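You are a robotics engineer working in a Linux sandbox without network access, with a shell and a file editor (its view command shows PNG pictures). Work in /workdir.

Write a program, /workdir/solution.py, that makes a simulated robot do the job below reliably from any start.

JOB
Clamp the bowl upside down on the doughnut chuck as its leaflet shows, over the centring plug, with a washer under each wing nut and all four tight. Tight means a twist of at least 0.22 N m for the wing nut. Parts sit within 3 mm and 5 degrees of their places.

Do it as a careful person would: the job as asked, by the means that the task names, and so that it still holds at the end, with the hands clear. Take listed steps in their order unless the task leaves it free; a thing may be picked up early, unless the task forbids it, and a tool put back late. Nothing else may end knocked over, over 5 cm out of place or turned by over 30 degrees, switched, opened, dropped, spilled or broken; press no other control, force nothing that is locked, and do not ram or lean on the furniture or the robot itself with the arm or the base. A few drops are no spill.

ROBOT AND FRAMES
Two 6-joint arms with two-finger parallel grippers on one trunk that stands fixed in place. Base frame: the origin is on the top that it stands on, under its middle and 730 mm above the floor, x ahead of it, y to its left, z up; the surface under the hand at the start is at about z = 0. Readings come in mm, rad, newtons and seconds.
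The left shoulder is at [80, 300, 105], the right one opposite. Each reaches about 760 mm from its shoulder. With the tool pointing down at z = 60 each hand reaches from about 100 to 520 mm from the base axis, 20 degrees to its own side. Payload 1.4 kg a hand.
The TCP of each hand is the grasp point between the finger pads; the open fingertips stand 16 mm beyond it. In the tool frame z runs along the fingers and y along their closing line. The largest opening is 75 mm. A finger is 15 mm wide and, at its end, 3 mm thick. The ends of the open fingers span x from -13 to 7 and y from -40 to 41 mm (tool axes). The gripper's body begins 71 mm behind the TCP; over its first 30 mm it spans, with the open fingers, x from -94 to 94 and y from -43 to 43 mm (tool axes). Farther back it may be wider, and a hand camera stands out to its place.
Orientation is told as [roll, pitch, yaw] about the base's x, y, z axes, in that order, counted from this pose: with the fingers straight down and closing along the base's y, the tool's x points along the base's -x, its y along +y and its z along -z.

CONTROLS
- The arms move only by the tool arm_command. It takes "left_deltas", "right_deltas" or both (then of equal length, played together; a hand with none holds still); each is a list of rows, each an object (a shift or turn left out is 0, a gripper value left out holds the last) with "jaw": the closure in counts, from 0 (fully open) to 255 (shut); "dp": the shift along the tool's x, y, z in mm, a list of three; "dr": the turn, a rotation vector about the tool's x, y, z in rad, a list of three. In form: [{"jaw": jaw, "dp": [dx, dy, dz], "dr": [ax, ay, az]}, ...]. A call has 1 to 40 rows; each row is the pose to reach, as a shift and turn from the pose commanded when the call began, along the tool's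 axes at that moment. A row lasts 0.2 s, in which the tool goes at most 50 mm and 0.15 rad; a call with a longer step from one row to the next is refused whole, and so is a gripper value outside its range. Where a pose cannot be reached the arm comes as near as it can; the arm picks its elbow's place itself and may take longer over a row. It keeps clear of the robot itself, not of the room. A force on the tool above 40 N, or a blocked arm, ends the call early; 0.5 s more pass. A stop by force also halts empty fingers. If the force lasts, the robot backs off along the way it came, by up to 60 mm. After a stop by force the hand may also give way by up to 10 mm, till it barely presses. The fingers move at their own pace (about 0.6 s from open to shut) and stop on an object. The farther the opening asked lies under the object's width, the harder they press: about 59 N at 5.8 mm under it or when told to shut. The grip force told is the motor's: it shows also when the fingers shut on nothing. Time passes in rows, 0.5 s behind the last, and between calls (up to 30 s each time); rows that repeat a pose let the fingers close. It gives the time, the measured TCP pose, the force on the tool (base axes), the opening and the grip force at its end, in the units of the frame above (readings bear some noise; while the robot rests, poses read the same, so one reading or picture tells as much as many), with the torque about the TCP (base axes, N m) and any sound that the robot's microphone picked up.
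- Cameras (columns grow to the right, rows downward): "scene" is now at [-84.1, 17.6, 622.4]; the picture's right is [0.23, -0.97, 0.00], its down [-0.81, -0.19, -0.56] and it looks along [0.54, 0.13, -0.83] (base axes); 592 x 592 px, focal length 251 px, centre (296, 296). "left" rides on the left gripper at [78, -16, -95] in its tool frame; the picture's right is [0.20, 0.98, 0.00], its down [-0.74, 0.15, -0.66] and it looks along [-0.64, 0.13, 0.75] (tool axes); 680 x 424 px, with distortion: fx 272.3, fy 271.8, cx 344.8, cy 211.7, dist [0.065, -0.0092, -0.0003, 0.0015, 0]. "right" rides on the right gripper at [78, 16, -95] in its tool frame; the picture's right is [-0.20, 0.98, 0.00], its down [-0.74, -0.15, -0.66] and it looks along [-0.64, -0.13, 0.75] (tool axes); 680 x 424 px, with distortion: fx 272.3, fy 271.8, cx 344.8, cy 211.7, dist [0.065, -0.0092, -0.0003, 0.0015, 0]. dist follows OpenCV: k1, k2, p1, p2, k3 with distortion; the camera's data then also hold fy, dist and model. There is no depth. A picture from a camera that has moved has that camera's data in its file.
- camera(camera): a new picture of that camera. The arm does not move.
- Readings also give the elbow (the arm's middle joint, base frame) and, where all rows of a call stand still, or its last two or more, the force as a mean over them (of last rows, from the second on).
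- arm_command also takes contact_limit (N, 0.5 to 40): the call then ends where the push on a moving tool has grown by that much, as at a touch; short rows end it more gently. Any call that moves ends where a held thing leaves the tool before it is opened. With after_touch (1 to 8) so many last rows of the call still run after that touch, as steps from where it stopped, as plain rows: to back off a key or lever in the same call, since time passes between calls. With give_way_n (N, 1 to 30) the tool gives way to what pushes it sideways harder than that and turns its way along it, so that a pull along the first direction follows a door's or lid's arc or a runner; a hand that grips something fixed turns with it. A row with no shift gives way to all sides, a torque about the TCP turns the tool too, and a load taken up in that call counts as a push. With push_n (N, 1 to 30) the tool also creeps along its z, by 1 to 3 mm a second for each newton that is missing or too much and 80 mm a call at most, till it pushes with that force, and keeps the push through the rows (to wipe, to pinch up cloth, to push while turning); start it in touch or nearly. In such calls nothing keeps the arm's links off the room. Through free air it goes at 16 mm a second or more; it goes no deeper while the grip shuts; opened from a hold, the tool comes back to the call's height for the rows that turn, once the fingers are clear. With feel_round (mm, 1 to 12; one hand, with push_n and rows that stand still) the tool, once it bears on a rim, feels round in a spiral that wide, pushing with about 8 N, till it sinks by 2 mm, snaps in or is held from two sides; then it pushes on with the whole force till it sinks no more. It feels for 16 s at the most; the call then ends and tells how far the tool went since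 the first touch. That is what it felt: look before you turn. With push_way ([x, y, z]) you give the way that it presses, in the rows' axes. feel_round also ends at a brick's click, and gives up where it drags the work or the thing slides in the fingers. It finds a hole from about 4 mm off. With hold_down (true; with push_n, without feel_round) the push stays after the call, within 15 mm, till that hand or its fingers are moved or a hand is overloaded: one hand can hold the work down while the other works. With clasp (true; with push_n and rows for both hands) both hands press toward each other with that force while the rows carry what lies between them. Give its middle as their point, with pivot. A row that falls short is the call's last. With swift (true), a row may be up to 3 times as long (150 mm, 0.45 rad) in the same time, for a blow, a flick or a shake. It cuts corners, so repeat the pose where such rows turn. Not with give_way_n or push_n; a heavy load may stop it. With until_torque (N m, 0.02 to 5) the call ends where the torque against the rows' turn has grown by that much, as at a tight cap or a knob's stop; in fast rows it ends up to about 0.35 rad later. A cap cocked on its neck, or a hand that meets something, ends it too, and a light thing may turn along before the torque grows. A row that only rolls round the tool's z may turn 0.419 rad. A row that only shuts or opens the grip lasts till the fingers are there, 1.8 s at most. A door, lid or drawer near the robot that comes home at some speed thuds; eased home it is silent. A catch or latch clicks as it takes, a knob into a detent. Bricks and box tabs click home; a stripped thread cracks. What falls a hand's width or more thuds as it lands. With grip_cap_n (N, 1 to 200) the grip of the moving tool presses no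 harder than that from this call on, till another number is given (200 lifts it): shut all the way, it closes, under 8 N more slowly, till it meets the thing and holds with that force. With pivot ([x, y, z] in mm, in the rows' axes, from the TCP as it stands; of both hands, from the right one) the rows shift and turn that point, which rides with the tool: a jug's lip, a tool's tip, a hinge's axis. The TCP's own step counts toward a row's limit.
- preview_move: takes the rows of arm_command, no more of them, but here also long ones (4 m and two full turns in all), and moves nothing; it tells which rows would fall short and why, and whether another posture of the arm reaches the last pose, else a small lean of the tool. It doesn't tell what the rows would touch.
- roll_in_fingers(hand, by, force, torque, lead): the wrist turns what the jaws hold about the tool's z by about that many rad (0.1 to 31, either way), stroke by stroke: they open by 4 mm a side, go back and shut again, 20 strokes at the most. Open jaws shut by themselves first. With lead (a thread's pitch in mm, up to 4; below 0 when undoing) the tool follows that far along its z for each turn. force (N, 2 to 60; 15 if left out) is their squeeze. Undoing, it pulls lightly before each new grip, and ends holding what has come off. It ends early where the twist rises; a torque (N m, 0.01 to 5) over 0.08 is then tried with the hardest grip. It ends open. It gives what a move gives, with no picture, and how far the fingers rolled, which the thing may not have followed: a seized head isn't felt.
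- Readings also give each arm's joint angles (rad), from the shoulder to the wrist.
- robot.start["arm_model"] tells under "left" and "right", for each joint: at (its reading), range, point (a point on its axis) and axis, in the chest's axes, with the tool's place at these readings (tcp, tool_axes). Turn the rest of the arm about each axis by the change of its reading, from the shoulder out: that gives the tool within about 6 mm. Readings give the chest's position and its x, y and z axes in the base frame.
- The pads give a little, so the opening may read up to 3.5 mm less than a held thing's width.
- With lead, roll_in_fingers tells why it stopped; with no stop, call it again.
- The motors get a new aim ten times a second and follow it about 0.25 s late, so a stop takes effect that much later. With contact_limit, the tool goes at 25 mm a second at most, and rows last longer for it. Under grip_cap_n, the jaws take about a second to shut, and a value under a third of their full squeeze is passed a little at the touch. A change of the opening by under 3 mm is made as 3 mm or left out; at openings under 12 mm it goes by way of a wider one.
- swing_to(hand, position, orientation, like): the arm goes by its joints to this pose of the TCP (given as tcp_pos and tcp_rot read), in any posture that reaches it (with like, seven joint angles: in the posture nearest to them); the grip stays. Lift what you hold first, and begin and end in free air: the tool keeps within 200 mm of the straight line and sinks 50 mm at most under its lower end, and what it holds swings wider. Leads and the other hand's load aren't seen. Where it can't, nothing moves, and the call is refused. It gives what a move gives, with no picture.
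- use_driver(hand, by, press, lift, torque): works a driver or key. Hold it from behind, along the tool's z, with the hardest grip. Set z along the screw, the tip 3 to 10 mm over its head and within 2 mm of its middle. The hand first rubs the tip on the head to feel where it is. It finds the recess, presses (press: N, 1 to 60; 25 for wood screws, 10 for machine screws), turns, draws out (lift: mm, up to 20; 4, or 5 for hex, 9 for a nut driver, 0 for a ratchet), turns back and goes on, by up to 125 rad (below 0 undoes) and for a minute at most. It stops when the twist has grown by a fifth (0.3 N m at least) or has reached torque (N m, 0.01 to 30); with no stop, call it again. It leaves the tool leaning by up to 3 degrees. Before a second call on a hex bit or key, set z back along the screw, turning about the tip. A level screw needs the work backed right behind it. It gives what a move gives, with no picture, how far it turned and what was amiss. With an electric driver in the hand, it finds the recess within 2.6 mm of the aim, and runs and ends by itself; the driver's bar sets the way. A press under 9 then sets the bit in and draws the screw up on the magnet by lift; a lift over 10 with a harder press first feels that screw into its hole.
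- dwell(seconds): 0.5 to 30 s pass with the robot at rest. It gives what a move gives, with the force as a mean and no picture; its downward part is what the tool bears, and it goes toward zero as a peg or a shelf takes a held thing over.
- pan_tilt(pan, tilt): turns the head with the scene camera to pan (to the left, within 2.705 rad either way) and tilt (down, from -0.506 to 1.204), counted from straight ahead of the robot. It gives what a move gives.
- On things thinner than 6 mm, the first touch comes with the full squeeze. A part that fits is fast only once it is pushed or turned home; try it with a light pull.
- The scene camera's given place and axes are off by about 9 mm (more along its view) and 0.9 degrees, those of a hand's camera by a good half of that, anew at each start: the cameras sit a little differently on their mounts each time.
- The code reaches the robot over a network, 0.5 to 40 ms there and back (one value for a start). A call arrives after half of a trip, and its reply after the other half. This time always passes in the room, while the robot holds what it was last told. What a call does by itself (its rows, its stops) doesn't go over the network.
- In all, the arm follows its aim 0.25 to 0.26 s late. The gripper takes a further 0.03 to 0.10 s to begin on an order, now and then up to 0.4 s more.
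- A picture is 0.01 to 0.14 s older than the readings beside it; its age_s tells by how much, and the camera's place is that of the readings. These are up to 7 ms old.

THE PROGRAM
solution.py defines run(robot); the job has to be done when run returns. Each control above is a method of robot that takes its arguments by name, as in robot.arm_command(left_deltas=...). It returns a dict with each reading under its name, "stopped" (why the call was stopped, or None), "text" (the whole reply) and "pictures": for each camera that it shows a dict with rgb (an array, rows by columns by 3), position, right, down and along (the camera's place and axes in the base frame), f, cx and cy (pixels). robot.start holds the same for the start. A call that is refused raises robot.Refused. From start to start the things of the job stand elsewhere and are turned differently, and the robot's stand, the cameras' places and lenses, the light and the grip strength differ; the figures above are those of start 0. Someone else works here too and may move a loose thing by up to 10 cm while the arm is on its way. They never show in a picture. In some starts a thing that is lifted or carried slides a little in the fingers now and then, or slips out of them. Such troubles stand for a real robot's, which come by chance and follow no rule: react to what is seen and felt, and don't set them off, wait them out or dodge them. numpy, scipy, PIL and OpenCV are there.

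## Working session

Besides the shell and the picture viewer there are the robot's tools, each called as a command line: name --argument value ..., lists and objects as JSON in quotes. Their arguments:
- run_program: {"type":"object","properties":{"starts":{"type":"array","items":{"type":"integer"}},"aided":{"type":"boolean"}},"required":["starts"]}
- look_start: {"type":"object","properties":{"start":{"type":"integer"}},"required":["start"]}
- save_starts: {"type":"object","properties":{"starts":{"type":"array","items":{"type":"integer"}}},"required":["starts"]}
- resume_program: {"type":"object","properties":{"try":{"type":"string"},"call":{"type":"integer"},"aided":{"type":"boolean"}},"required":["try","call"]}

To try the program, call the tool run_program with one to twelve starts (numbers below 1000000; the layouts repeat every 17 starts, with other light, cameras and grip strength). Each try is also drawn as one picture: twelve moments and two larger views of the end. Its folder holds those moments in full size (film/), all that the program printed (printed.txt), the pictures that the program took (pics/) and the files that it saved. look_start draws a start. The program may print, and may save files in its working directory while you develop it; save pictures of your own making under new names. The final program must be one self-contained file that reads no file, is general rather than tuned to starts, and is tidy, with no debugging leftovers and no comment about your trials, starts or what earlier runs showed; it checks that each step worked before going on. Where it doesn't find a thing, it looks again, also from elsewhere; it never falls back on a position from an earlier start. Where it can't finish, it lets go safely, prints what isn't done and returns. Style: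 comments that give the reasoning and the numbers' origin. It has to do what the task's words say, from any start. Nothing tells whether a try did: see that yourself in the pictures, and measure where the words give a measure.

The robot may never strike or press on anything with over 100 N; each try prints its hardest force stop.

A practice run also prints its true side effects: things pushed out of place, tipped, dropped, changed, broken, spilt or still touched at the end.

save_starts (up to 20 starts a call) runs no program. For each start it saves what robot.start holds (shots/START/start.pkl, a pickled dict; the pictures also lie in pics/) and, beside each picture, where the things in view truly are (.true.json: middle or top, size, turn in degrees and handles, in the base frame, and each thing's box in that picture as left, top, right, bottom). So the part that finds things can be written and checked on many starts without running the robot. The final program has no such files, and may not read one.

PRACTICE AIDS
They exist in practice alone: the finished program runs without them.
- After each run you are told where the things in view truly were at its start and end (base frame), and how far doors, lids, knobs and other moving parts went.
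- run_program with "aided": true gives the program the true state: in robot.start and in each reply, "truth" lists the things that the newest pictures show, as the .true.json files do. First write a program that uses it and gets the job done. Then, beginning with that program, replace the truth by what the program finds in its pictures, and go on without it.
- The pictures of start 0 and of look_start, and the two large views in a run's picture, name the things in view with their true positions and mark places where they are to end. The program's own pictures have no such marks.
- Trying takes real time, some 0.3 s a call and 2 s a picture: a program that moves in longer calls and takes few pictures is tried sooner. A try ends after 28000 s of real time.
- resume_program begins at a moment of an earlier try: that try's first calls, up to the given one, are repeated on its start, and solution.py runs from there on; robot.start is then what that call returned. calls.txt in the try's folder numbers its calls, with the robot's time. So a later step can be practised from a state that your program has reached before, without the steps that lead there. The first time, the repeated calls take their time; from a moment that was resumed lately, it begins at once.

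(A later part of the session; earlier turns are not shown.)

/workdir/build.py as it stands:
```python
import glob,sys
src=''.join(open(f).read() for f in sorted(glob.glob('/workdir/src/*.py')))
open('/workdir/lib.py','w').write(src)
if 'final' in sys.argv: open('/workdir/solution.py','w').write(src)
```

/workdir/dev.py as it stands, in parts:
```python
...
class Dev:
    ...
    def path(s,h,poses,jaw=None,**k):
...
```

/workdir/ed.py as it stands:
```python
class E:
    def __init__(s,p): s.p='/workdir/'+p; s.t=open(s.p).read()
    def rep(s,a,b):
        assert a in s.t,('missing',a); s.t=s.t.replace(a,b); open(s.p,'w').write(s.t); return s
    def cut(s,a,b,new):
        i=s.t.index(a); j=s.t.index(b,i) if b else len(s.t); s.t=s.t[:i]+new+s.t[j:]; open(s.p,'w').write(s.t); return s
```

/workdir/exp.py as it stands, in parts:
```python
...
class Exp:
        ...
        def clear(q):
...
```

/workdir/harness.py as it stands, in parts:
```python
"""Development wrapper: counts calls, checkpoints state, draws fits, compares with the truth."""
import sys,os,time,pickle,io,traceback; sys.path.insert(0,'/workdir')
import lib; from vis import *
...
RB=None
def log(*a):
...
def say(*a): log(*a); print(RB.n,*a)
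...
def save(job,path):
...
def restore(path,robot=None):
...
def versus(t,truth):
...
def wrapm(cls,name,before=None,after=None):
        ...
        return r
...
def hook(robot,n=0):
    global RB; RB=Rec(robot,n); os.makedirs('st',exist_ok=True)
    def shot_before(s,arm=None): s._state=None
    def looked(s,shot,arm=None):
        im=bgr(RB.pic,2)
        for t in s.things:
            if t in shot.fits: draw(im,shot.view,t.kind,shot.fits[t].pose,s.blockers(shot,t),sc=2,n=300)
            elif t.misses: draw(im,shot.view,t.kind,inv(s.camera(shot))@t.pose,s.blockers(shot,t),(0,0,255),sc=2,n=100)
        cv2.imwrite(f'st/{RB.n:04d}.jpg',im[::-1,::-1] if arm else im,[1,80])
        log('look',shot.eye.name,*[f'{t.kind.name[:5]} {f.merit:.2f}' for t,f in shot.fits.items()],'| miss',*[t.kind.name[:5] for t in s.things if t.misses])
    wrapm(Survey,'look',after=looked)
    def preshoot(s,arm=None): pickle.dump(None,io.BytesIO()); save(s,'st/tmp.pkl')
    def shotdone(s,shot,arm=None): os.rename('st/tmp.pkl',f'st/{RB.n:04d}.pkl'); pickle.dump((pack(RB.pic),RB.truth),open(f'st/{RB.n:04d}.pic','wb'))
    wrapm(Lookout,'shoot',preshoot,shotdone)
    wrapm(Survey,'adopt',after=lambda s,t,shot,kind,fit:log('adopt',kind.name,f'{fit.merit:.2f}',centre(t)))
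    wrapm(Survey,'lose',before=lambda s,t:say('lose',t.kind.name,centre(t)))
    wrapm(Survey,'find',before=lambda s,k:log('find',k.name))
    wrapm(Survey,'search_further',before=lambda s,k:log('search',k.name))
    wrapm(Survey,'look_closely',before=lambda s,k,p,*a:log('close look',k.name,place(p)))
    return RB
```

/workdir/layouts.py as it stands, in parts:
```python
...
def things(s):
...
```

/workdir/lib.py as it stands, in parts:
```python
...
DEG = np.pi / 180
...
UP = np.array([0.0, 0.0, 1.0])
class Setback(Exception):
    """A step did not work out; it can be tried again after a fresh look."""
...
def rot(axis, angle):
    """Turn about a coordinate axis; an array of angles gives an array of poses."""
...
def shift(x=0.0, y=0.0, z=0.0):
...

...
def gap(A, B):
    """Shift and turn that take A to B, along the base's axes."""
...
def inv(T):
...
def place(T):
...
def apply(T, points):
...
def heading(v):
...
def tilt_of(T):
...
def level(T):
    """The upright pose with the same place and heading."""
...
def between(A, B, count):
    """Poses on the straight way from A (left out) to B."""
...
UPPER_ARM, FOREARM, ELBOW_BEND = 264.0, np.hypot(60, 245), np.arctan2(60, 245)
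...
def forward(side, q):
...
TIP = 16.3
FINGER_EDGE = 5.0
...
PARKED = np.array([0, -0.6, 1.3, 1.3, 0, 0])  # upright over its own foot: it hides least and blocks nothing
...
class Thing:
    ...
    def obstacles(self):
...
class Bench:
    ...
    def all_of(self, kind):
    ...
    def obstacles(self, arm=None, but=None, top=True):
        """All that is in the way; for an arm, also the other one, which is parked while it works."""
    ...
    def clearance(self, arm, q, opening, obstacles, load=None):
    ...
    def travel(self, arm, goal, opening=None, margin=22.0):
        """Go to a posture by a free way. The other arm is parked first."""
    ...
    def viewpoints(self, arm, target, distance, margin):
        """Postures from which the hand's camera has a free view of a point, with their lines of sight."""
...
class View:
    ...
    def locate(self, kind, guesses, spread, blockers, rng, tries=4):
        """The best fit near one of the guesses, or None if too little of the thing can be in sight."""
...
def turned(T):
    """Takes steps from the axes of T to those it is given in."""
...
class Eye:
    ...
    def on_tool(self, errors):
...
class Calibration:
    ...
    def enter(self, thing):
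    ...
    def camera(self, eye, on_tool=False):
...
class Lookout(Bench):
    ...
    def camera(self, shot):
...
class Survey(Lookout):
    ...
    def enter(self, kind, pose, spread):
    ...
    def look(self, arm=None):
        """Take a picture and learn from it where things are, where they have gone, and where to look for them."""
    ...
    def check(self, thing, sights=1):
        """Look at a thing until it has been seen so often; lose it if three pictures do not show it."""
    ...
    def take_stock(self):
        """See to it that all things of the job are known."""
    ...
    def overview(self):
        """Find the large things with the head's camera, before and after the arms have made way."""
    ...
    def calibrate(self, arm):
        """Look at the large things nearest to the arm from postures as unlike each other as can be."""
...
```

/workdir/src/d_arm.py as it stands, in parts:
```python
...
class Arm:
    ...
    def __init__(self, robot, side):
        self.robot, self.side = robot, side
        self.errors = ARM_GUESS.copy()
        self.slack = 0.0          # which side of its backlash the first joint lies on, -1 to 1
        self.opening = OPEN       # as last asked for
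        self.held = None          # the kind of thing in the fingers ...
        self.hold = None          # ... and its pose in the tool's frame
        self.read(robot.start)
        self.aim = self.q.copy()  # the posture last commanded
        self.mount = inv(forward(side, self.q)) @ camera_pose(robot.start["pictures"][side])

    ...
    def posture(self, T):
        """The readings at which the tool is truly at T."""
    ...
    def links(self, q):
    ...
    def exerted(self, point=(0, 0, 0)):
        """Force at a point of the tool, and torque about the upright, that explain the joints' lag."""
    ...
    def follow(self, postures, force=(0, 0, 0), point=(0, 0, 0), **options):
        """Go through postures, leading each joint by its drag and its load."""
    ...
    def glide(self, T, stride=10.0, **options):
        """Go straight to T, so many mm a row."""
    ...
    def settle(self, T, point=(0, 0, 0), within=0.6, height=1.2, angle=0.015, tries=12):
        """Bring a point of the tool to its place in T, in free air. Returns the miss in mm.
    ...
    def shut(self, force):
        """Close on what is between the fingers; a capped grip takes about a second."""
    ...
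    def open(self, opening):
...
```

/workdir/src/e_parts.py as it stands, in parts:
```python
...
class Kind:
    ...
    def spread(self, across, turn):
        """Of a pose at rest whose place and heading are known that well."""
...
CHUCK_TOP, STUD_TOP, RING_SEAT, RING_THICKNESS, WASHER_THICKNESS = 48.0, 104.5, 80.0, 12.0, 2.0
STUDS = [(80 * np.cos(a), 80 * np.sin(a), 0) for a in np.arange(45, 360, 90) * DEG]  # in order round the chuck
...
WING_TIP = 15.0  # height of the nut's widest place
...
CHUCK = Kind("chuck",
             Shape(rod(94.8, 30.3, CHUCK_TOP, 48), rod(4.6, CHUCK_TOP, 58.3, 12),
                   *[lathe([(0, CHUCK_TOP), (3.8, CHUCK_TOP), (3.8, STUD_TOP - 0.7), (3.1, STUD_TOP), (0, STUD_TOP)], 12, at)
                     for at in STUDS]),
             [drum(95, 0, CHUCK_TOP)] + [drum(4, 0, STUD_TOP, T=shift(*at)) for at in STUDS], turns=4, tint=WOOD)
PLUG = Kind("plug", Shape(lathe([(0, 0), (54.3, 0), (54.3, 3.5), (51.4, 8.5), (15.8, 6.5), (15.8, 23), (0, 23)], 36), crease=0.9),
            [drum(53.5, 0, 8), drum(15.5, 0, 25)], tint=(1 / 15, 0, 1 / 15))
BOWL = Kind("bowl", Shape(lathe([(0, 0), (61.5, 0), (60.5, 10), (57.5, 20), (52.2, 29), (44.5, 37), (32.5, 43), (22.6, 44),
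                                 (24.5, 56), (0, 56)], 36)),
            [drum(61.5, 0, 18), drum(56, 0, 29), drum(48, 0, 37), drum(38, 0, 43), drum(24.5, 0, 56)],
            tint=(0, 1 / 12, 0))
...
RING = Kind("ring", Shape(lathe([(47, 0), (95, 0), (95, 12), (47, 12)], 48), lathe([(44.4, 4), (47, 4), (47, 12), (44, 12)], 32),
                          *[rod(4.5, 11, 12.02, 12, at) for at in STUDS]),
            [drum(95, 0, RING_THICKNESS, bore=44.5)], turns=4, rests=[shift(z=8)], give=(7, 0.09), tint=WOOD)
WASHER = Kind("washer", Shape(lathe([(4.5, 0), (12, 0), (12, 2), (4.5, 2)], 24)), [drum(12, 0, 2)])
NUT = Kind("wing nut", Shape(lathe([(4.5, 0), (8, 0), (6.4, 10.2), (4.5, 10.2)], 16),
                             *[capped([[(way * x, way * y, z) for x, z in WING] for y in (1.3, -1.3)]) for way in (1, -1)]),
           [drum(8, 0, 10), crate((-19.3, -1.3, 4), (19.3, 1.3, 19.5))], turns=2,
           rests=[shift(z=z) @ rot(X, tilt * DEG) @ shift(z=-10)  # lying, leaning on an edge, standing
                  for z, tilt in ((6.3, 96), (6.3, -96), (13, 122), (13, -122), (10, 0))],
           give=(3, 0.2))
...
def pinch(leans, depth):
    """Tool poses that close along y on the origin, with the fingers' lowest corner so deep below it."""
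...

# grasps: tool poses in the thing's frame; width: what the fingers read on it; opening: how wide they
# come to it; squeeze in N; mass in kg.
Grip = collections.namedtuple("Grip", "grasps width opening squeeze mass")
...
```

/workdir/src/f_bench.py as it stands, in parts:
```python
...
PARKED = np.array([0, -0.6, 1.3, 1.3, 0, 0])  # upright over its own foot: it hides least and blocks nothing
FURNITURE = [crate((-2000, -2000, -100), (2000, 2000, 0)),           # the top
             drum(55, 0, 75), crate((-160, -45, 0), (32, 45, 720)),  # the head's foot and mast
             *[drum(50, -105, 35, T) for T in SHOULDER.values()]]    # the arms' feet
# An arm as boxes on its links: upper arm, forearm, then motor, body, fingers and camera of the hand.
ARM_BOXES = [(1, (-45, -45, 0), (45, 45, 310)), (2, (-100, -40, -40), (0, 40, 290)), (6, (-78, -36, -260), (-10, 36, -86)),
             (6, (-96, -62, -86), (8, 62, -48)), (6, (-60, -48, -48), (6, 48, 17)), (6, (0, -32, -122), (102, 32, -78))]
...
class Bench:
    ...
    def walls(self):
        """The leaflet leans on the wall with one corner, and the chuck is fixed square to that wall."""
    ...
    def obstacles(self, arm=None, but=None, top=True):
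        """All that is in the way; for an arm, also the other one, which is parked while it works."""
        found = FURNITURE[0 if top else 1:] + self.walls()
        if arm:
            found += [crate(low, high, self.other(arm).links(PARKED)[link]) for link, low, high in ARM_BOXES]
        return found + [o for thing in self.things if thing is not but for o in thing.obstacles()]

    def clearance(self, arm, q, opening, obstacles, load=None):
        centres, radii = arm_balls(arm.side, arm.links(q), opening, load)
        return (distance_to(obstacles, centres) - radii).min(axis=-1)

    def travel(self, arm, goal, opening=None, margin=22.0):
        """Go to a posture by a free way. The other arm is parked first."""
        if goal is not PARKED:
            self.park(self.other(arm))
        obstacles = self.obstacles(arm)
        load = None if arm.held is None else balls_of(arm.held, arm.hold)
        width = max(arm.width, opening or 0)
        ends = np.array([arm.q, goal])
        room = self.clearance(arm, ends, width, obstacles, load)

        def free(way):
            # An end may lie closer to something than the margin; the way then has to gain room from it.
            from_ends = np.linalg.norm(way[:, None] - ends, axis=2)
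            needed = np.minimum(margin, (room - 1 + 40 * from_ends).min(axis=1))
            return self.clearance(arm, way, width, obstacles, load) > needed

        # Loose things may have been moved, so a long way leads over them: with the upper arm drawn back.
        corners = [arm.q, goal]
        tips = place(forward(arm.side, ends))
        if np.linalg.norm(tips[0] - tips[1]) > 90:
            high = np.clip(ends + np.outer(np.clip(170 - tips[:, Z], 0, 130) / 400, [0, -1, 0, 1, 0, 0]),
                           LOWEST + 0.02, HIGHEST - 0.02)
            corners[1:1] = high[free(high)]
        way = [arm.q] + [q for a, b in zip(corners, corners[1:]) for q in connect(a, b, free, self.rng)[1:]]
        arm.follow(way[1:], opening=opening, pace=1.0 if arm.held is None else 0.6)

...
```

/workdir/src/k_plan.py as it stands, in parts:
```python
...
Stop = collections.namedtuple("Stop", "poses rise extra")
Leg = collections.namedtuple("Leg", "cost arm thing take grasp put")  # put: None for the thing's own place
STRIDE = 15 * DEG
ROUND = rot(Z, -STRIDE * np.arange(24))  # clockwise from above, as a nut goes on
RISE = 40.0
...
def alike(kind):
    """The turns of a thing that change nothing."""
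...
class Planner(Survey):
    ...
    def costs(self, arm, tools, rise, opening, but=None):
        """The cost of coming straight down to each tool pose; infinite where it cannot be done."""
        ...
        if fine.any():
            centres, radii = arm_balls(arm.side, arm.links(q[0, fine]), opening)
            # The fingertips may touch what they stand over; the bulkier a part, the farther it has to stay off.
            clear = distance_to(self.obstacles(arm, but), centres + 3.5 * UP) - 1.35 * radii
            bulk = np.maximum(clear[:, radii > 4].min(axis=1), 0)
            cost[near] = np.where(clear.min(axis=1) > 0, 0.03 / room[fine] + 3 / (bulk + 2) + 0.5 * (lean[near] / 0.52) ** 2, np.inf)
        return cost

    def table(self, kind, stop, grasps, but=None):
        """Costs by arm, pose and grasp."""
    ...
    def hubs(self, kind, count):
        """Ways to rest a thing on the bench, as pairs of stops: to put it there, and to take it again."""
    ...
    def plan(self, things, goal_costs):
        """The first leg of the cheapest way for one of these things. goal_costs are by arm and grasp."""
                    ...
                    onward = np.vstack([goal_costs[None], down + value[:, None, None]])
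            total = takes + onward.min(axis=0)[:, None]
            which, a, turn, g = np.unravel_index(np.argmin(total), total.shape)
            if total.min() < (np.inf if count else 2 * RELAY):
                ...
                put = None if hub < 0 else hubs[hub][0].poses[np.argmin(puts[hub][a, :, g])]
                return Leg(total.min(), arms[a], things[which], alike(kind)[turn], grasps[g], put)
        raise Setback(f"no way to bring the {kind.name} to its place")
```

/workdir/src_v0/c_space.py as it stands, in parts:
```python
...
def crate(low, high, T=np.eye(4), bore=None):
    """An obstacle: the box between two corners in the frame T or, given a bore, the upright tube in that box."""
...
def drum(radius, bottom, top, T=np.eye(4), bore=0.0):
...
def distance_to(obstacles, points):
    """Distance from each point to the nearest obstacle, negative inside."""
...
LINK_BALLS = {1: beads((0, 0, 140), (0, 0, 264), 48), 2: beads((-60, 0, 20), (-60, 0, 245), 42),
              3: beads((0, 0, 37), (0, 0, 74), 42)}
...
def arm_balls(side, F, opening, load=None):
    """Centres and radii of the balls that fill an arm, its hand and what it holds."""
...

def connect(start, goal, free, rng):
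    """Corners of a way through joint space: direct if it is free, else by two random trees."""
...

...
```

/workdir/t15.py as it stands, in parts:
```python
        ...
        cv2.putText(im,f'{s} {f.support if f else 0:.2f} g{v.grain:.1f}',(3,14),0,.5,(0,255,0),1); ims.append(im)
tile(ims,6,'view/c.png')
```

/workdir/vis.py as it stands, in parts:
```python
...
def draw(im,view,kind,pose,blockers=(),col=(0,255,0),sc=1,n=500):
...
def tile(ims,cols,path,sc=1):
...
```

```bash
cd /workdir && python3 - <<'EOF'
from ed import E
e=E('src/e_parts.py')
e.cut('# grasps: tool poses',None,'''class Grip:
    """How a kind is held. Each family of grasps is (tool poses in the thing's frame, the width that the fingers read)."""

    def __init__(self, families, opening, squeeze, mass):
        self.grasps = np.vstack([poses for poses, _ in families])
        self.widths = np.concatenate([np.full(len(poses), width) for poses, width in families])
        self.opening, self.squeeze, self.mass = opening, squeeze, mass


LEANS = np.arange(-27.5, 71, 7.5)
QUARTER = rot(Z, np.pi / 2)
SPAN, BOSS = 37.8, 13.0  # what the fingers read across a nut's wings and across its boss
FROM_ABOVE = shift(z=WING_TIP) @ QUARTER @ pinch(LEANS, 11)
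GRIPS = {
    PLUG: Grip([(shift(z=18) @ pinch(LEANS, 7.5), 31)], opening=52, squeeze=40, mass=0.06),   # by its knob
    BOWL: Grip([(shift(z=52) @ pinch(LEANS, 6.5), 47.5)], opening=68, squeeze=45, mass=0.1),  # by its foot
    # By its wall, between two holes and either way round. Fingers that reached deeper would meet the bowl.
    RING: Grip([(rot(Z, a * DEG) @ shift(0, 69.7, 9) @ rot(Z, way) @ pinch(LEANS, 4.5), 49.8)
                for a in (-22, -11, 0, 11, 22) for way in (0, np.pi)], opening=68, squeeze=55, mass=0.17),
    WASHER: Grip([(shift(z=1) @ pinch(LEANS, 3), 22.9)], opening=36, squeeze=20, mass=0.006),
    # Standing or lying by the tips of its wings; lying also along its boss, to get it out of a corner.
    NUT: Grip([(FROM_ABOVE, SPAN)]
              + [(shift(z=WING_TIP) @ rot(X, tilt * DEG) @ QUARTER @ pinch(np.arange(-35, 46, 8), 5.5), SPAN) for tilt in (96, -96)]
              + [(shift(z=6) @ rot(X, tilt * DEG) @ pinch((-15, 0, 15, 30), 5), BOSS) for tilt in (90, -90)],
              opening=52, squeeze=25, mass=0.012)}
''')
e=E('src/k_plan.py')
e.rep('"cost arm thing take grasp put")','"arm thing take grasp width put")').rep('Leg(total.min(), arms[a], things[which], alike(kind)[turn], grasps[g], put)','Leg(arms[a], things[which], alike(kind)[turn], grasps[g], GRIPS[kind].widths[g], put)')
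e.rep("            total = takes + onward.min(axis=0)[:, None]\n","            total = takes + onward.min(axis=0)[:, None] + 2 * (GRIPS[kind].widths == BOSS)\n")
e=E('src/d_arm.py')
e.rep('''        self.hold = None          # ... and its pose in the tool's frame
''','''        self.hold = None          # ... its pose in the tool's frame ...
        self.held_width = 0.0     # ... and what the fingers read on it
''')
EOF
cat > src/l_hands.py <<'EOF'


# ---------------------------------------------------------------- taking and putting

class Hands(Planner):
    """Takes things up and puts them down, by what the hand's own camera shows just before."""

    def local(self, shot, thing):
        """A thing's pose as the arm will meet it: the arm's remaining error is the same for this picture."""
        return self.camera(shot) @ shot.fits[thing].pose if thing in shot.fits else thing.pose

    def approach(self, arm, tool, rise, opening=None):
        self.travel(arm, arm.posture(shift(z=rise) @ tool), opening)

    def rise(self, arm, height):
        """Straight up, and where the wrist runs out of travel, leaning."""
        q = arm.posture(between(arm.pose, shift(z=height) @ arm.pose, 4))
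        q = q[np.isfinite(q).all(axis=1)]
        if len(q):
            arm.follow(q)

    def holding(self, arm):
        return arm.held is not None and abs(arm.width - arm.held_width) < 0.25 * arm.held_width

    def check_hold(self, arm):
        if not self.holding(arm):
            raise Setback(f"the {arm.held.name} has slipped from the fingers")

    def pick(self, leg):
        arm, thing, kind = leg.arm, leg.thing, leg.thing.kind
        grip = GRIPS[kind]
        self.approach(arm, thing.pose @ leg.take @ leg.grasp, RISE, grip.opening)
        shot = self.look(arm)
        if thing not in shot.fits:
            # It is gone, or dim from this side. A look from elsewhere tells which.
            thing.sights.clear()
            if not self.check(thing):
                raise Setback(f"the {kind.name} is not where it was")
            self.approach(arm, thing.pose @ leg.take @ leg.grasp, RISE, grip.opening)
        pose = self.local(shot, thing) @ leg.take
        tool = pose @ leg.grasp
        tips = (0, 0, TIP)
        arm.glide(shift(z=12) @ tool)
        arm.settle(shift(z=12) @ tool, tips, within=1.0, tries=5)
        # Fingers that have to come that near the bench are set on it: the joints are soft enough for that.
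        lowest = apply(tool, [(x, 0, TIP) for x in (-FINGER_EDGE, FINGER_EDGE)])[:, Z].min()
        arm.glide(shift(z=-lowest - 2) @ tool if lowest < 2 else tool, stride=4)
        if lowest >= 2:
            arm.settle(tool, tips, within=1.5, height=0.9, angle=0.03, tries=3)
        arm.shut(grip.squeeze)
        self.things.remove(thing)
        self.lost_at[kind] = thing.middle
        # The pads centre the thing and square it; where it lies along them stays as it was.
        arm.held, arm.hold, arm.held_width = kind, inv(leg.grasp), arm.width
        arm.hold[[X, Z], 3] = (inv(arm.pose) @ pose)[[X, Z], 3]
        if abs(arm.width - leg.width) > 3.5:
            arm.open(grip.opening)
            self.rise(arm, RISE)
            self.doubt(kind, pose)
            raise Setback(f"the fingers closed to {arm.held_width:.0f} mm on the {kind.name}")
        self.rise(arm, RISE)
        self.check_hold(arm)

    def doubt(self, kind, pose):
        """Enter a thing that should be near a pose, and make sure of it."""
        thing = self.enter(kind, pose, kind.spread(3, 0.15) * [1, 1, 3, 3, 3, 1])
        return thing if self.check(thing) else None

    def look_in_hand(self, arm):
        """Take a picture, and find in it how the held thing lies in the fingers; it may have slid."""
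        shot = self.look(arm)
        tool, hand = inv(shot.eye.on_tool(arm.errors)), shot.robot[0]
        # It can swivel about the line between the pads, and slide along them.
        lever = np.eye(6)
        lever[:3, 3:] = np.cross(np.eye(3), place(arm.hold) - (0, 0, 10)).T
        root = turned(tool) @ lever * [1.2, 0.4, 1.2, 0.025, 0.05, 0.025]
        fits = [shot.view.locate(arm.held, [tool @ arm.hold], wide ** 2 * root @ root.T, [hand], self.rng, tries)
                for wide, tries in ((1, 2), (3, 6))]
        if None not in fits:
            fit = fits[fits[1].support > fits[0].support + 0.06]
            if fit.support > 0.3:
                arm.hold = inv(tool) @ fit.pose
        return shot

    def let_go(self, arm, opening, rise=RISE):
        arm.open(opening)
        self.rise(arm, rise)

    def set_down(self, arm, pose):
        """Rest the held thing on the bench."""
        kind = arm.held
        self.approach(arm, pose @ inv(arm.hold), RISE)
        self.check_hold(arm)
        self.look_in_hand(arm)
        tool = pose @ inv(arm.hold)
        arm.glide(shift(z=6) @ tool)
        arm.glide(shift(z=-2) @ tool, stride=3)
        pose = arm.pose @ arm.hold
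        self.let_go(arm, GRIPS[kind].opening)
        # It settles in the nearest of its ways to rest.
        rests = kind.rests[:2] + kind.rests[-1:] if kind is NUT else [np.eye(4)]
        rest = max(rests, key=lambda rest: rest[Z, :3] @ pose[Z, :3])
        thing = self.enter(kind, shift(*place(pose)[:2]) @ rot(Z, heading(pose[:3, X])) @ shift(z=place(rest)[Z]) @ rest @ shift(*-place(rest) @ rest[:3, :3]),
                           (3, 3, 0.5, 0.03, 0.03, 0.15) if kind is NUT else kind.spread(3, 0.1))
        self.look(arm)
        self.check(thing, 2 if kind is NUT else 1)

    def set_aside(self, arm):
        """Put down a thing that lies badly in the fingers, wherever that can be done."""
        a = list(self.arms.values()).index(arm)
        stops = [put for put, _ in self.hubs(arm.held, 12)]
        costs = [self.table(arm.held, stop, inv(arm.hold)[None])[a, :, 0] for stop in stops]
        if not costs or np.isinf(np.concatenate(costs)).all():
            raise Setback(f"no room to put the {arm.held.name} down")
        self.set_down(arm, np.vstack([stop.poses for stop in stops])[np.argmin(np.concatenate(costs))])

    def fetch(self, kind, goal_costs):
        """Get a thing of this kind into the hand that can bring it to its place, and return that arm."""
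        for _ in range(5):
            self.take_stock()
            leg = self.plan([thing for thing in self.all_of(kind) if not thing.done], goal_costs)
            self.pick(leg)
            if leg.put is None:
                return leg.arm
            self.set_down(leg.arm, leg.put)
        raise Setback(f"the {kind.name} does not come to rest as it should")
EOF
cat > src/m_job.py <<'EOF'


# ---------------------------------------------------------------- the job

# Heights of a part's underside over the bench: where it would first touch if it were off its place,
# and where it is let go. The ring is let go early, because the inner finger would meet the bowl.
TOUCH = {PLUG: 58.5, BOWL: 57.0, RING: STUD_TOP, WASHER: STUD_TOP, NUT: STUD_TOP}
RELEASE = {PLUG: CHUCK_TOP - 1, BOWL: CHUCK_TOP - 1, RING: RING_SEAT + 6, WASHER: RING_SEAT + RING_THICKNESS + 4, NUT: STUD_TOP}
OVER_STUDS = STUD_TOP + 16
# A hole finds its stud from about a millimetre off, so further tries are spread that far apart.
PECKS = [(0, 0)] * 2 + [(r * np.cos(a), r * np.sin(a)) for r, a in zip(np.repeat([1.5, 2.8], [5, 7]), np.arange(12) * 2.4)]


class Job(Hands):
    @property
    def chuck(self):
        return self.all_of(CHUCK)[0]

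    def goal(self, kind, at):
        """The stop over the chuck's middle or over one of its studs."""
        poses = self.chuck.pose @ shift(at[X], at[Y], RELEASE[kind]) @ (ROUND if kind is NUT else alike(kind))
        return Stop(poses, OVER_STUDS - RELEASE[kind], 0)

    def goal_costs(self, kind, at, grasps):
        """By arm, pose and grasp. The more the tool leans, the flatter its camera sees the place."""
        goal = self.goal(kind, at)
        costs = self.table(kind, goal, grasps) + (0.8 if kind.small else 0.3) * ((np.pi - tilt_of(grasps)) / 0.52) ** 2
        if kind is NUT:
            strides = free_strides(costs)
            costs = np.where(strides >= 3, costs + 0.4 * (12 - strides), np.inf)
        return costs

    def bring_over(self, kind, at):
        """Fetch a part and hold it over its place. Returns the arm and the part's turn about the upright there."""
        arm = self.fetch(kind, self.goal_costs(kind, at, GRIPS[kind].grasps).min(axis=1))
        costs = self.goal_costs(kind, at, inv(arm.hold)[None])[list(self.arms.values()).index(arm), :, 0]
        if np.isinf(costs).all():
            raise Setback(f"the {kind.name} lies badly in the fingers")
        goal = self.goal(kind, at)
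        pose = goal.poses[np.argmin(costs)]
        self.approach(arm, pose @ inv(arm.hold), goal.rise)
        return arm, level(inv(self.chuck.pose) @ pose) @ shift(z=-RELEASE[kind])

    def aim(self, arm, on_chuck, peck):
        """Look, and bring the held part to just over its place. Returns that place at the bench's height."""
        self.check_hold(arm)
        shot = self.look_in_hand(arm)
        anchor = next((thing for thing in self.all_of(RING) if thing.done), self.chuck)
        near = apply(self.chuck.pose @ on_chuck, [TOUCH[arm.held] * UP])
        off = (apply(self.local(shot, anchor) @ inv(anchor.pose), near) - near)[0]
        target = shift(*off + [*peck, 0]) @ self.chuck.pose @ on_chuck
        above = shift(z=TOUCH[arm.held] + 4) @ target @ inv(arm.hold)
        arm.glide(above)
        arm.settle(above, place(arm.hold), within=0.5 if arm.held.small else 0.7)
        return target

    def lower(self, arm, target, height):
        """Lower the held part to a height, and tell by how much it stays above it."""
        arm.glide(shift(z=height) @ target @ inv(arm.hold), stride=3)
        return place(inv(target) @ arm.pose @ arm.hold)[Z] - height

    def seat(self, kind, at=(0, 0, 0)):
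        arm, on_chuck = self.bring_over(kind, at)
        for peck in PECKS:
            target = self.aim(arm, on_chuck, peck)
            # A part that is held up pushes the soft arm back by about a millimetre a newton.
            if self.lower(arm, target, TOUCH[kind] - 6) < 3.5 and self.lower(arm, target, RELEASE[kind]) < 4.5:
                break
            arm.glide(shift(z=TOUCH[kind] + 14) @ target @ inv(arm.hold))
        else:
            raise Setback(f"the {kind.name} does not go on")
        self.let_go(arm, arm.width + (7 if kind is RING else 12), OVER_STUDS - RELEASE[kind] + 5)
        height = {RING: RING_SEAT, WASHER: RING_SEAT + RING_THICKNESS}.get(kind, CHUCK_TOP)
        home = shift(z=height) @ self.chuck.pose @ on_chuck
        thing = self.enter(kind, home, (2, 2, 3, 0.03, 0.03, 0.01 if kind.turns else 1e-3))
        self.look(arm)
        if not self.check(thing, 2):
            raise Setback(f"the {kind.name} is not on the chuck")
        off = gap(home, thing.pose)
        if np.linalg.norm(off[:2]) > 2.5 or abs(off[Z]) > (5 if kind is WASHER else 2.5) or tilt_of(thing.pose) > 5 * DEG:
            raise Setback(f"the {kind.name} sits {np.linalg.norm(off[:3]):.0f} mm off its place")
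        thing.done = True


def free_strides(costs):
    """For each turn of a nut (the second axis), how many strides it can go on from there, half a turn at most."""
    return np.cumprod([np.roll(np.isfinite(costs), -k, axis=1) for k in range(13)], axis=0).sum(axis=0) - 1
EOF
python3 - <<'EOF'
from ed import E
e=E('harness.py')
e.rep("    return RB\n","""    def P(T): return f'{place(T)} lean {180-tilt_of(T)/DEG:.0f}'
    def planned(s,leg,things,g): log('plan',leg.arm.side,leg.thing.kind.name,P(leg.thing.pose@leg.take@leg.grasp),'w',leg.width,'->',None if leg.put is None else (P(leg.put@leg.grasp),f'tilt {tilt_of(leg.put)/DEG:.0f}'))
    wrapm(Planner,'plan',after=planned)
    wrapm(Arm,'shut',after=lambda a,r,f:log('shut',r,a.squeeze,P(a.pose)))
    wrapm(Arm,'settle',before=lambda a,*x,**k:setattr(a,'_n',RB.n),after=lambda a,r,*x,**k:log(f'settle {r:.2f} in {RB.n-a._n}'))
    def inhand(s,shot,arm):
        d=gap(arm._h,arm.hold); u=types.SimpleNamespace(kind=arm.held,pose=arm.pose@arm.hold); v=versus(u,RB.truth)
        log('in hand',d[:3],d[3:]/DEG,'vs truth',v and v[0]); path=f'st/{RB.n:04d}.jpg'; im=np.ascontiguousarray(cv2.imread(path)[::-1,::-1])
        draw(im,shot.view,arm.held,inv(shot.eye.on_tool(arm.errors))@arm.hold,shot.robot[:1],(255,255,0),2,300); cv2.imwrite(path,im[::-1,::-1],[1,80])
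    wrapm(Hands,'look_in_hand',before=lambda s,a:setattr(a,'_h',a.hold.copy()),after=inhand)
    wrapm(Job,'lower',after=lambda s,r,a,t,h:log(f'lower to {h} stays {r:.1f}',a.exerted(place(a.hold))))
    def seated(s,r,kind,at=0):
        t=s.things[-1]; v=versus(t,RB.truth); say('seated',kind.name,place(inv(s.chuck.pose)@t.pose),f'tilt {tilt_of(t.pose)/DEG:.1f}',v and (v[0],v[1]['tilt']))
    wrapm(Job,'seat',after=seated)
    return RB
def mark(j,tag=''): save(j,f'st/mark{RB.n}.pkl'); say('MARK',tag,f'robot {RB.t:.0f}s')
def resume(robot,run,n):
    rb=hook(robot,n); return restore(f'/workdir/runs/{run}/st/mark{n}.pkl',rb)
""").rep("import sys,os,","import types,sys,os,")
EOF
cat > solution.py <<'EOF'
import sys; sys.path.insert(0,'/workdir')
from harness import *
def run(robot):
    j=Job(hook(robot))
    try:
        j.overview()
        for a in j.arms.values(): j.calibrate(a)
        j.take_stock(); mark(j,'stock')
        for k in (PLUG,BOWL,RING): j.seat(k); mark(j)
        for at in STUDS: j.seat(WASHER,at); mark(j)
    except Setback as e: say('SETBACK',e)
EOF
python3 build.py; python3 -c "import harness"
```

```text
(no output)
```

run_program --starts '[18,20]' --aided true

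```text
start 18: the program ran to its end; ended at 50 s after 14 calls; force stops 0; side effects: none; picture: runs/021_start18/film.png
truly, at the start (base frame, mm): centring plug middle [123.0, -471.0, 13.0], turned 173.0 degrees; turned bowl middle [340.0, -511.0, 28.0], turned -156.0 degrees; plywood clamp ring middle [500.0, 144.0, 21.0], turned -91.0 degrees; steel washer middle [272.0, 286.0, 19.0], turned -115.0 degrees; steel washer middle [248.0, 236.0, 19.0], turned -115.0 degrees; steel washer middle [224.0, 185.0, 19.0], turned -115.0 degrees; steel washer middle [200.0, 134.0, 19.0], turned -115.0 degrees; wing nut middle [121.0, 121.0, 6.0], turned -104.0 degrees; wing nut middle [262.0, -11.0, 6.0], turned -82.0 degrees; wing nut middle [498.0, -33.0, 6.0], turned -71.0 degrees; wing nut middle [382.0, -132.0, 6.0], turned 132.0 degrees; ring rest middle [493.0, 198.0, 8.0], turned -96.0 degrees; long peg board middle [257.0, 200.0, 11.0], turned -115.0 degrees; chuck leaflet middle [584.0, -410.0, 133.0], turned -90.0 degrees
truly, at the end (base frame, mm): centring plug middle [123.0, -471.0, 13.0], turned 173.0 degrees; turned bowl middle [340.0, -511.0, 28.0], turned -156.0 degrees; plywood clamp ring middle [500.0, 144.0, 21.0], turned -91.0 degrees; steel washer middle [272.0, 286.0, 19.0], turned -115.0 degrees; steel washer middle [248.0, 236.0, 19.0], turned -115.0 degrees; steel washer middle [224.0, 185.0, 19.0], turned -115.0 degrees; steel washer middle [200.0, 134.0, 19.0], turned -115.0 degrees; wing nut middle [121.0, 121.0, 6.0], turned -104.0 degrees; wing nut middle [262.0, -11.0, 6.0], turned -82.0 degrees; wing nut middle [498.0, -33.0, 6.0], turned -71.0 degrees; wing nut middle [382.0, -132.0, 6.0], turned 132.0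 degrees; ring rest middle [493.0, 198.0, 8.0], turned -96.0 degrees; long peg board middle [257.0, 200.0, 11.0], turned -115.0 degrees
14 SETBACK no free way for the arm

start 20: the program crashed; ended at 240 s after 79 calls; force stops 0; side effects: bowl plug is still touched; picture: runs/021_start20/film.png
truly, at the start (base frame, mm): centring plug middle [198.0, -36.0, 13.0], turned -139.0 degrees; turned bowl middle [306.0, -425.0, 28.0], turned -10.0 degrees; plywood clamp ring middle [603.0, 261.0, 17.0], turned -151.0 degrees; steel washer middle [314.0, 321.0, 19.0], turned -95.0 degrees; steel washer middle [310.0, 265.0, 19.0], turned -95.0 degrees; steel washer middle [305.0, 210.0, 19.0], turned -95.0 degrees; steel washer middle [300.0, 154.0, 19.0], turned -95.0 degrees; wing nut middle [217.0, 177.0, 6.0], turned 155.0 degrees; wing nut middle [503.0, 81.0, 6.0], turned -175.0 degrees; wing nut middle [356.0, 335.0, 14.0], turned 65.0 degrees; wing nut middle [394.0, 245.0, 10.0], turned -97.0 degrees; long peg board middle [331.0, 235.0, 11.0], turned -95.0 degrees; chuck leaflet middle [608.0, -266.0, 133.0], turned -91.0 degrees; ring rest middle [584.0, 328.0, 8.0], turned -121.0 degrees; turned spindle middle [413.0, -700.0, 21.0], turned -90.0 degrees; acorn finial middle [267.0, -686.0, 13.0], turned -90.0 degrees
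truly, at the end (base frame, mm): centring plug middle [356.0, -134.0, 134.0], turned -155.0 degrees; turned bowl middle [306.0, -425.0, 28.0], turned -10.0 degrees; plywood clamp ring middle [603.0, 261.0, 17.0], turned -151.0 degrees; steel washer middle [314.0, 321.0, 19.0], turned -95.0 degrees; steel washer middle [310.0, 265.0, 19.0], turned -95.0 degrees; steel washer middle [305.0, 210.0, 19.0], turned -95.0 degrees; steel washer middle [300.0, 154.0, 19.0], turned -95.0 degrees; wing nut middle [217.0, 177.0, 6.0], turned 155.0 degrees; wing nut middle [503.0, 81.0, 6.0], turned -175.0 degrees; wing nut middle [356.0, 335.0, 14.0], turned 65.0 degrees; wing nut middle [394.0, 245.0, 10.0], turned -97.0 degrees; chuck leaflet middle [608.0, -266.0, 133.0], turned -91.0 degrees; long peg board middle [331.0, 235.0, 11.0], turned -95.0 degrees
66 MARK stock robot 216s
Traceback (most recent call last):
  File "solution.py", line 9, in run
    for k in (PLUG,BOWL,RING): j.seat(k); mark(j)
                               ~~~~~~^^^
  File "/workdir/harness.py", line 42, in g
    r=f(s,*a,**k)
  File "/workdir/lib.py", line 1705, in seat
    target = self.aim(arm, on_chuck, peck)
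  File "/workdir/lib.py", line 1687, in aim
    shot = self.look_in_hand(arm)
  File "/workdir/harness.py", line 42, in g
    r=f(s,*a,**k)
  File "/workdir/lib.py", line 1594, in look_in_hand
    fit = fits[fits[1].support > fits[0].support + 0.06]
          ~~~~^^^^^^^^^^^^^^^^^^^^^^^^^^^^^^^^^^^^^^^^^^
TypeError: list indices must be integers or slices, not numpy.bool
```

```bash
cd /workdir && sed -i 's/fit = fits\[fits\[1\].support > fits\[0\].support + 0.06\]/fit = fits[1] if fits[1].support > fits[0].support + 0.06 else fits[0]/' src/l_hands.py && python3 build.py && cat > t16.py <<'EOF'
from harness import *
j=restore('runs/021_start18/st/0014.pkl'); a=j.arms['left']; print(a.q, j.clearance(a,a.q,75,j.obstacles(a)))
a.follow=lambda w,**k:print('way',len(w))
for i in range(6):
    q,s=j.viewpoints(a,j.chuck.middle,np.multiply((230,320),1.4),50); g=q[np.argmax(np.linalg.norm(q-a.q,axis=1))]; t0=time.time()
    print(len(q),g,place(forward('left',g)),[round(float(j.clearance(a,g,75,[o]))) for o in j.obstacles(a)[:13]])
    try: j.travel(a,g,75,50)
    except Setback as e: print(e)
    print(time.time()-t0)
print([round(float(j.clearance(a,a.q,75,[o]))) for o in j.obstacles(a)])
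print([round(float(j.clearance(a,PARKED,75,[o]))) for o in j.obstacles(a)])
EOF
python3 t16.py
```

```text
[ 0.08 -0.1   2.59 -0.52  0.88  1.86] 51.250572625844754
37 [-1.31  0.18  1.    0.99 -0.28 -1.44] [ 184.46 -153.12  372.88] [193, 222, 51, 53, 240, 443, 154, 125, 104, 61, 73, 91, 422]
way 3
0.019813060760498047
41 [-1.    0.28  1.06  1.2   0.29 -1.8 ] [ 231.05 -128.69  295.52] [189, 220, 121, 50, 221, 350, 203, 173, 131, 99, 114, 129, 319]
way 3
0.019566774368286133
57 [-0.96  0.16  1.13  1.3   0.37 -1.94] [213.08 -89.18 316.52] [193, 232, 129, 53, 249, 367, 227, 188, 158, 131, 146, 161, 357]
way 3
0.01963067054748535
36 [-1.3   0.13  1.34  1.09 -0.09 -1.83] [ 148.9  -128.27  253.23] [194, 177, 54, 54, 169, 444, 127, 138, 175, 138, 148, 122, 386]
way 3
0.01988506317138672
32 [-1.25  0.14  1.57  0.36 -0.32 -1.88] [ 240.16 -198.77  284.03] [194, 226, 67, 54, 176, 385, 128, 137, 117, 87, 87, 59, 333]
way 3
0.019675731658935547
39 [-0.98  0.18  1.33  1.09  0.53 -1.81] [ 194.94 -113.89  276.42] [193, 215, 122, 53, 206, 372, 189, 192, 158, 127, 142, 154, 324]
way 3
0.019574403762817383
[87, 257, 210, 55, 514, 202, 510, 518, 531, 505, 505, 522, 422, 51, 410, 432, 450, 558, 543, 88, 107, 113, 140, 180, 671, 676, 683, 691, 702]
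[170, 237, 209, 30, 512, 425, 509, 511, 504, 476, 490, 507, 610, 396, 541, 575, 542, 645, 673, 261, 279, 267, 264, 271, 796, 799, 805, 813, 824]
```

```bash
cd /workdir && python3 - <<'EOF'
from ed import E
e=E('src/f_bench.py')
e.cut('FURNITURE = [','# An arm as boxes','''TOP = crate((-2000, -2000, -100), (2000, 2000, 0))
HEAD_POST = [drum(55, 0, 75), crate((-160, -45, 0), (32, 45, 720))]
''')
e.rep('''ARM_BOXES = [(1,''','''ARM_BOXES = [(0, (-45, -45, -105), (55, 45, 35)), (1,''').rep('upper arm, forearm, then','foot, upper arm, forearm, then')
e.rep('FURNITURE[0 if top else 1:] + self.walls()','[TOP] * top + HEAD_POST + self.walls()')
e.cut('    def clearance','    def travel','''    def clearance(self, arm, q, opening, obstacles, load=None):
        F = arm.links(q)
        centres, radii = arm_balls(arm.side, F, opening, load)
        # The arm knows where its own foot is, so a quarter of the margin will do there.
        return np.minimum((distance_to(obstacles, centres) - radii).min(axis=-1), 4 * own_clearance(F, centres, radii))

''')
e=E('src/c_space.py')
e.rep('''def connect(''','''def own_clearance(F, centres, radii):
    """Between the hand and the same arm's foot and upper arm, which are about 80 mm thick."""
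    hand = slice(sum(map(len, LINK_BALLS.values())), None, 3)
    nearest = []
    for link, low, high in ((0, -105, 0), (1, 0, UPPER_ARM)):
        local = apply(inv(F[..., link, :, :]), centres[..., hand, :])
        local[..., Z] -= np.clip(local[..., Z], low, high)
        nearest.append((np.linalg.norm(local, axis=-1) - radii[hand]).min(axis=-1) - 40)
    return np.minimum(*nearest)


def connect(''')
e=E('src/k_plan.py')
e.rep('''            centres, radii = arm_balls(arm.side, arm.links(q[0, fine]), opening)
''','''            F = arm.links(q[0, fine])
            centres, radii = arm_balls(arm.side, F, opening)
''').rep('''            bulk = np.maximum(clear[:, radii > 4].min(axis=1), 0)
            cost[near] = np.where(clear.min(axis=1) > 0, 0.03 / room[fine] + 3 / (bulk + 2) + 0.5 * (lean[near] / 0.52) ** 2, np.inf)
''','''            bulk = np.minimum(clear[:, radii > 4].min(axis=1), own_clearance(F, centres, radii) - 5)
            cost[near] = np.where(np.minimum(clear.min(axis=1), bulk) > 0,
                                  0.03 / room[fine] + 3 / (np.abs(bulk) + 2) + 0.5 * (lean[near] / 0.52) ** 2, np.inf)
''')
EOF
python3 build.py; python3 t16.py | tail -4
```

```text
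way 3
0.022449016571044922
[87, 257, 210, 202, 519, 510, 518, 531, 505, 505, 522, 422, 51, 410, 432, 450, 558, 543, 88, 107, 113, 140, 180, 671, 676, 683, 691, 702]
[170, 237, 209, 425, 514, 509, 511, 504, 476, 490, 507, 545, 396, 541, 545, 542, 545, 545, 261, 279, 267, 264, 271, 545, 545, 545, 545, 545]
```

run_program --starts '[18,20]' --aided true

```text
start 18: the program ran to its end; ended at 469 s after 232 calls; force stops 0; side effects: bowl ring is still touched; picture: runs/022_start18/film.png
truly, at the start (base frame, mm): centring plug middle [123.0, -471.0, 13.0], turned 173.0 degrees; turned bowl middle [340.0, -511.0, 28.0], turned -156.0 degrees; plywood clamp ring middle [500.0, 144.0, 21.0], turned -91.0 degrees; steel washer middle [272.0, 286.0, 19.0], turned -115.0 degrees; steel washer middle [248.0, 236.0, 19.0], turned -115.0 degrees; steel washer middle [224.0, 185.0, 19.0], turned -115.0 degrees; steel washer middle [200.0, 134.0, 19.0], turned -115.0 degrees; wing nut middle [121.0, 121.0, 6.0], turned -104.0 degrees; wing nut middle [262.0, -11.0, 6.0], turned -82.0 degrees; wing nut middle [498.0, -33.0, 6.0], turned -71.0 degrees; wing nut middle [382.0, -132.0, 6.0], turned 132.0 degrees; ring rest middle [493.0, 198.0, 8.0], turned -96.0 degrees; long peg board middle [257.0, 200.0, 11.0], turned -115.0 degrees; chuck leaflet middle [584.0, -410.0, 133.0], turned -90.0 degrees
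truly, at the end (base frame, mm): turned bowl middle [304.0, -285.0, 76.0], turned -110.0 degrees; plywood clamp ring middle [300.0, -286.0, 121.0], turned -77.0 degrees; steel washer middle [272.0, 286.0, 19.0], turned -115.0 degrees; steel washer middle [248.0, 236.0, 19.0], turned -115.0 degrees; steel washer middle [224.0, 185.0, 19.0], turned -115.0 degrees; steel washer middle [200.0, 134.0, 19.0], turned -115.0 degrees; wing nut middle [121.0, 121.0, 6.0], turned -104.0 degrees; wing nut middle [262.0, -11.0, 6.0], turned -82.0 degrees; wing nut middle [498.0, -33.0, 6.0], turned -71.0 degrees; wing nut middle [382.0, -132.0, 6.0], turned 132.0 degrees; chuck leaflet middle [584.0, -410.0, 133.0], turned -90.0 degrees; long peg board middle [257.0, 200.0, 11.0], turned -115.0 degrees
93 MARK stock robot 298s
116 seated plug [ 0.48 -0.24 47.89] tilt 0.4 (array([ 1.59, -0.41, -0.94]), 0)
116 MARK  robot 339s
137 seated bowl [-0.95 -0.14 48.43] tilt 0.1 (array([ 1.3 , -0.24,  0.13]), 0)
137 MARK  robot 371s
232 SETBACK the ring does not go on

start 20: the program ran to its end; ended at 41 s after 11 calls; force stops 0; side effects: none; picture: runs/022_start20/film.png
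truly, at the start (base frame, mm): centring plug middle [198.0, -36.0, 13.0], turned -139.0 degrees; turned bowl middle [306.0, -425.0, 28.0], turned -10.0 degrees; plywood clamp ring middle [603.0, 261.0, 17.0], turned -151.0 degrees; steel washer middle [314.0, 321.0, 19.0], turned -95.0 degrees; steel washer middle [310.0, 265.0, 19.0], turned -95.0 degrees; steel washer middle [305.0, 210.0, 19.0], turned -95.0 degrees; steel washer middle [300.0, 154.0, 19.0], turned -95.0 degrees; wing nut middle [217.0, 177.0, 6.0], turned 155.0 degrees; wing nut middle [503.0, 81.0, 6.0], turned -175.0 degrees; wing nut middle [356.0, 335.0, 14.0], turned 65.0 degrees; wing nut middle [394.0, 245.0, 10.0], turned -97.0 degrees; long peg board middle [331.0, 235.0, 11.0], turned -95.0 degrees; chuck leaflet middle [608.0, -266.0, 133.0], turned -91.0 degrees; ring rest middle [584.0, 328.0, 8.0], turned -121.0 degrees; turned spindle middle [413.0, -700.0, 21.0], turned -90.0 degrees; acorn finial middle [267.0, -686.0, 13.0], turned -90.0 degrees
truly, at the end (base frame, mm): centring plug middle [198.0, -36.0, 13.0], turned -139.0 degrees; turned bowl middle [306.0, -425.0, 28.0], turned -10.0 degrees; plywood clamp ring middle [603.0, 261.0, 17.0], turned -151.0 degrees; steel washer middle [314.0, 321.0, 19.0], turned -95.0 degrees; steel washer middle [310.0, 265.0, 19.0], turned -95.0 degrees; steel washer middle [305.0, 210.0, 19.0], turned -95.0 degrees; steel washer middle [300.0, 154.0, 19.0], turned -95.0 degrees; wing nut middle [217.0, 177.0, 6.0], turned 155.0 degrees; wing nut middle [503.0, 81.0, 6.0], turned -175.0 degrees; wing nut middle [356.0, 335.0, 14.0], turned 65.0 degrees; wing nut middle [394.0, 245.0, 10.0], turned -97.0 degrees; long peg board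 middle [331.0, 235.0, 11.0], turned -95.0 degrees; ring rest middle [584.0, 328.0, 8.0], turned -121.0 degrees
11 SETBACK the left arm stopped short (out of reach)
```

```bash
cd /workdir; tail -3 runs/022_start20/log.txt | cut -c1-600; awk '$1>=93' runs/022_start18/log.txt | cut -c1-170 | head -62
```

```text
10 look left peg b 0.70 | miss
11   > ["left hand out of reach, approached as far as the arm can: row 9 (row 9: the arm would meet the robot's body; short by 5.0 mm and 0.122 rad)"]
11 SETBACK the left arm stopped short (out of reach)
93 look left ring 0.70 | miss
93 adopt wing nut 0.80 [498.68 -33.8    4.79]
93 MARK stock robot 298s
93 plan right plug [ 124.85 -471.74   27.14] lean 3 w 31 -> None
96 look right bowl 0.83 plug 0.63 | miss
99 settle 0.86 in 2
102 settle 0.56 in 2
103 shut 30.3 34.3 [ 124.28 -472.36   28.21] lean 3
106 look right peg b 0.72 chuck 0.55 | miss
106 in hand [-0.75  0.29  0.22] [ 0.3  -0.26  0.03] vs truth [ 2.4   0.57 -0.52]
109 settle 0.41 in 2
110 lower to 52.5 stays 1.5 [-0.06 -0.47 -2.62 -0.06]
111 lower to 47.0 stays 1.5 [-0.14 -0.44 -3.34 -0.04]
114 look right peg b 0.71 chuck 0.70 plug 0.55 | miss
114 close look plug [ 306.44 -285.12   47.57]
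116 look right chuck 0.80 plug 0.59 | miss
116 seated plug [ 0.48 -0.24 47.89] tilt 0.4 (array([ 1.59, -0.41, -0.94]), 0)
116 MARK  robot 339s
116 plan right bowl [ 339.91 -510.78   62.19] lean 10 w 47.5 -> None
118 look right bowl 0.72 | miss
119 settle 0.60 in 0
121 settle 0.00 in 1
122 shut 47.4 41.9 [ 340.74 -510.24   61.49] lean 10
125 look right | miss
125 in hand [ 0.49  0.38 -0.16] [0.33 0.22 0.08] vs truth [ 1.06 -0.03  0.6 ]
130 settle 0.13 in 4
131 lower to 51.0 stays 0.6 [ 0.13  0.03 -2.29 -0.01]
132 lower to 47.0 stays 1.8 [ 0.26  0.09 -3.64 -0.02]
135 look right chuck 0.76 bowl 0.76 | miss
135 close look bowl [ 305.34 -285.64   48.03]
137 look right chuck 0.76 leafl 0.50 bowl 0.65 | miss
137 seated bowl [-0.95 -0.14 48.43] tilt 0.1 (array([ 1.3 , -0.24,  0.13]), 0)
137 MARK  robot 371s
137 plan right ring [495.23  73.57  25.86] lean 34 w 49.8 -> None
139 look right ring 0.49 wing  0.51 | miss
141 settle 0.77 in 1
145 settle 0.22 in 3
146 shut 50.7 51.3 [496.42  72.41  25.84] lean 35
149 look right | miss
149 in hand [-0.82  0.45  0.4 ] [ 0.49  0.18 -0.08] vs truth [ 2.48  1.43 -0.35]
156 settle 0.43 in 6
157 lower to 98.5 stays 6.0 [ 1.72  0.8  -2.88  0.07]
159 look right | miss
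159 in hand [ 2.05 -0.08 -2.4 ] [-1.41  0.64 -1.45] vs truth [-0.96  0.34  0.8 ]
160 settle 0.59 in 0
161 lower to 98.5 stays 6.8 [ 1.62  0.79 -3.38  0.03]
163 look right | miss
163 in hand [-1.61  0.25  1.78] [1.03 1.06 1.14] vs truth [2.44 0.83 0.54]
164 settle 0.54 in 0
165 lower to 98.5 stays 6.4 [ 1.62  0.57 -2.41  0.07]
167 look right | miss
167 in hand [ 0.26  0.06 -0.38] [-0.13  0.73  0.06] vs truth [2.27 0.63 0.1 ]
170 settle 0.29 in 2
171 lower to 98.5 stays 6.3 [ 1.67  0.91 -3.44  0.03]
173 look right | miss
173 in hand [ 0.39  0.18 -0.42] [-0.23  1.3  -0.2 ] vs truth [1.38 0.9  0.81]
178 settle 0.24 in 4
179 lower to 98.5 stays 6.7 [ 2.5   1.36 -4.6  -0.01]
181 look right leafl 0.42 | miss
181 in hand [-1.59  0.08  2.06] [0.25 1.41 0.18] vs truth [4.98 1.92 0.31]
183 settle 0.21 in 1
184 lower to 98.5 stays 6.3 [ 2.28  1.03 -3.28  0.03]
```

```bash
cd /workdir && cat > sv.py <<'EOF'
# sv.py run n1 n2 ... : montage of annotated shots
import sys; from vis import *
a=sys.argv[2:]; sc=float(a.pop(0)) if '.' in a[0] else .55
ims=[cv2.imread(f'runs/{sys.argv[1]}/st/{int(n):04d}.jpg') for n in a]
for im,n in zip(ims,a): cv2.putText(im,n,(10,40),0,1.3,(0,255,255),3)
tile(ims,2 if len(ims)<5 else 3,'view/c.png',sc)
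EOF
python3 sv.py 022_start18 125 139 149 159
```

```text
(no output)
```

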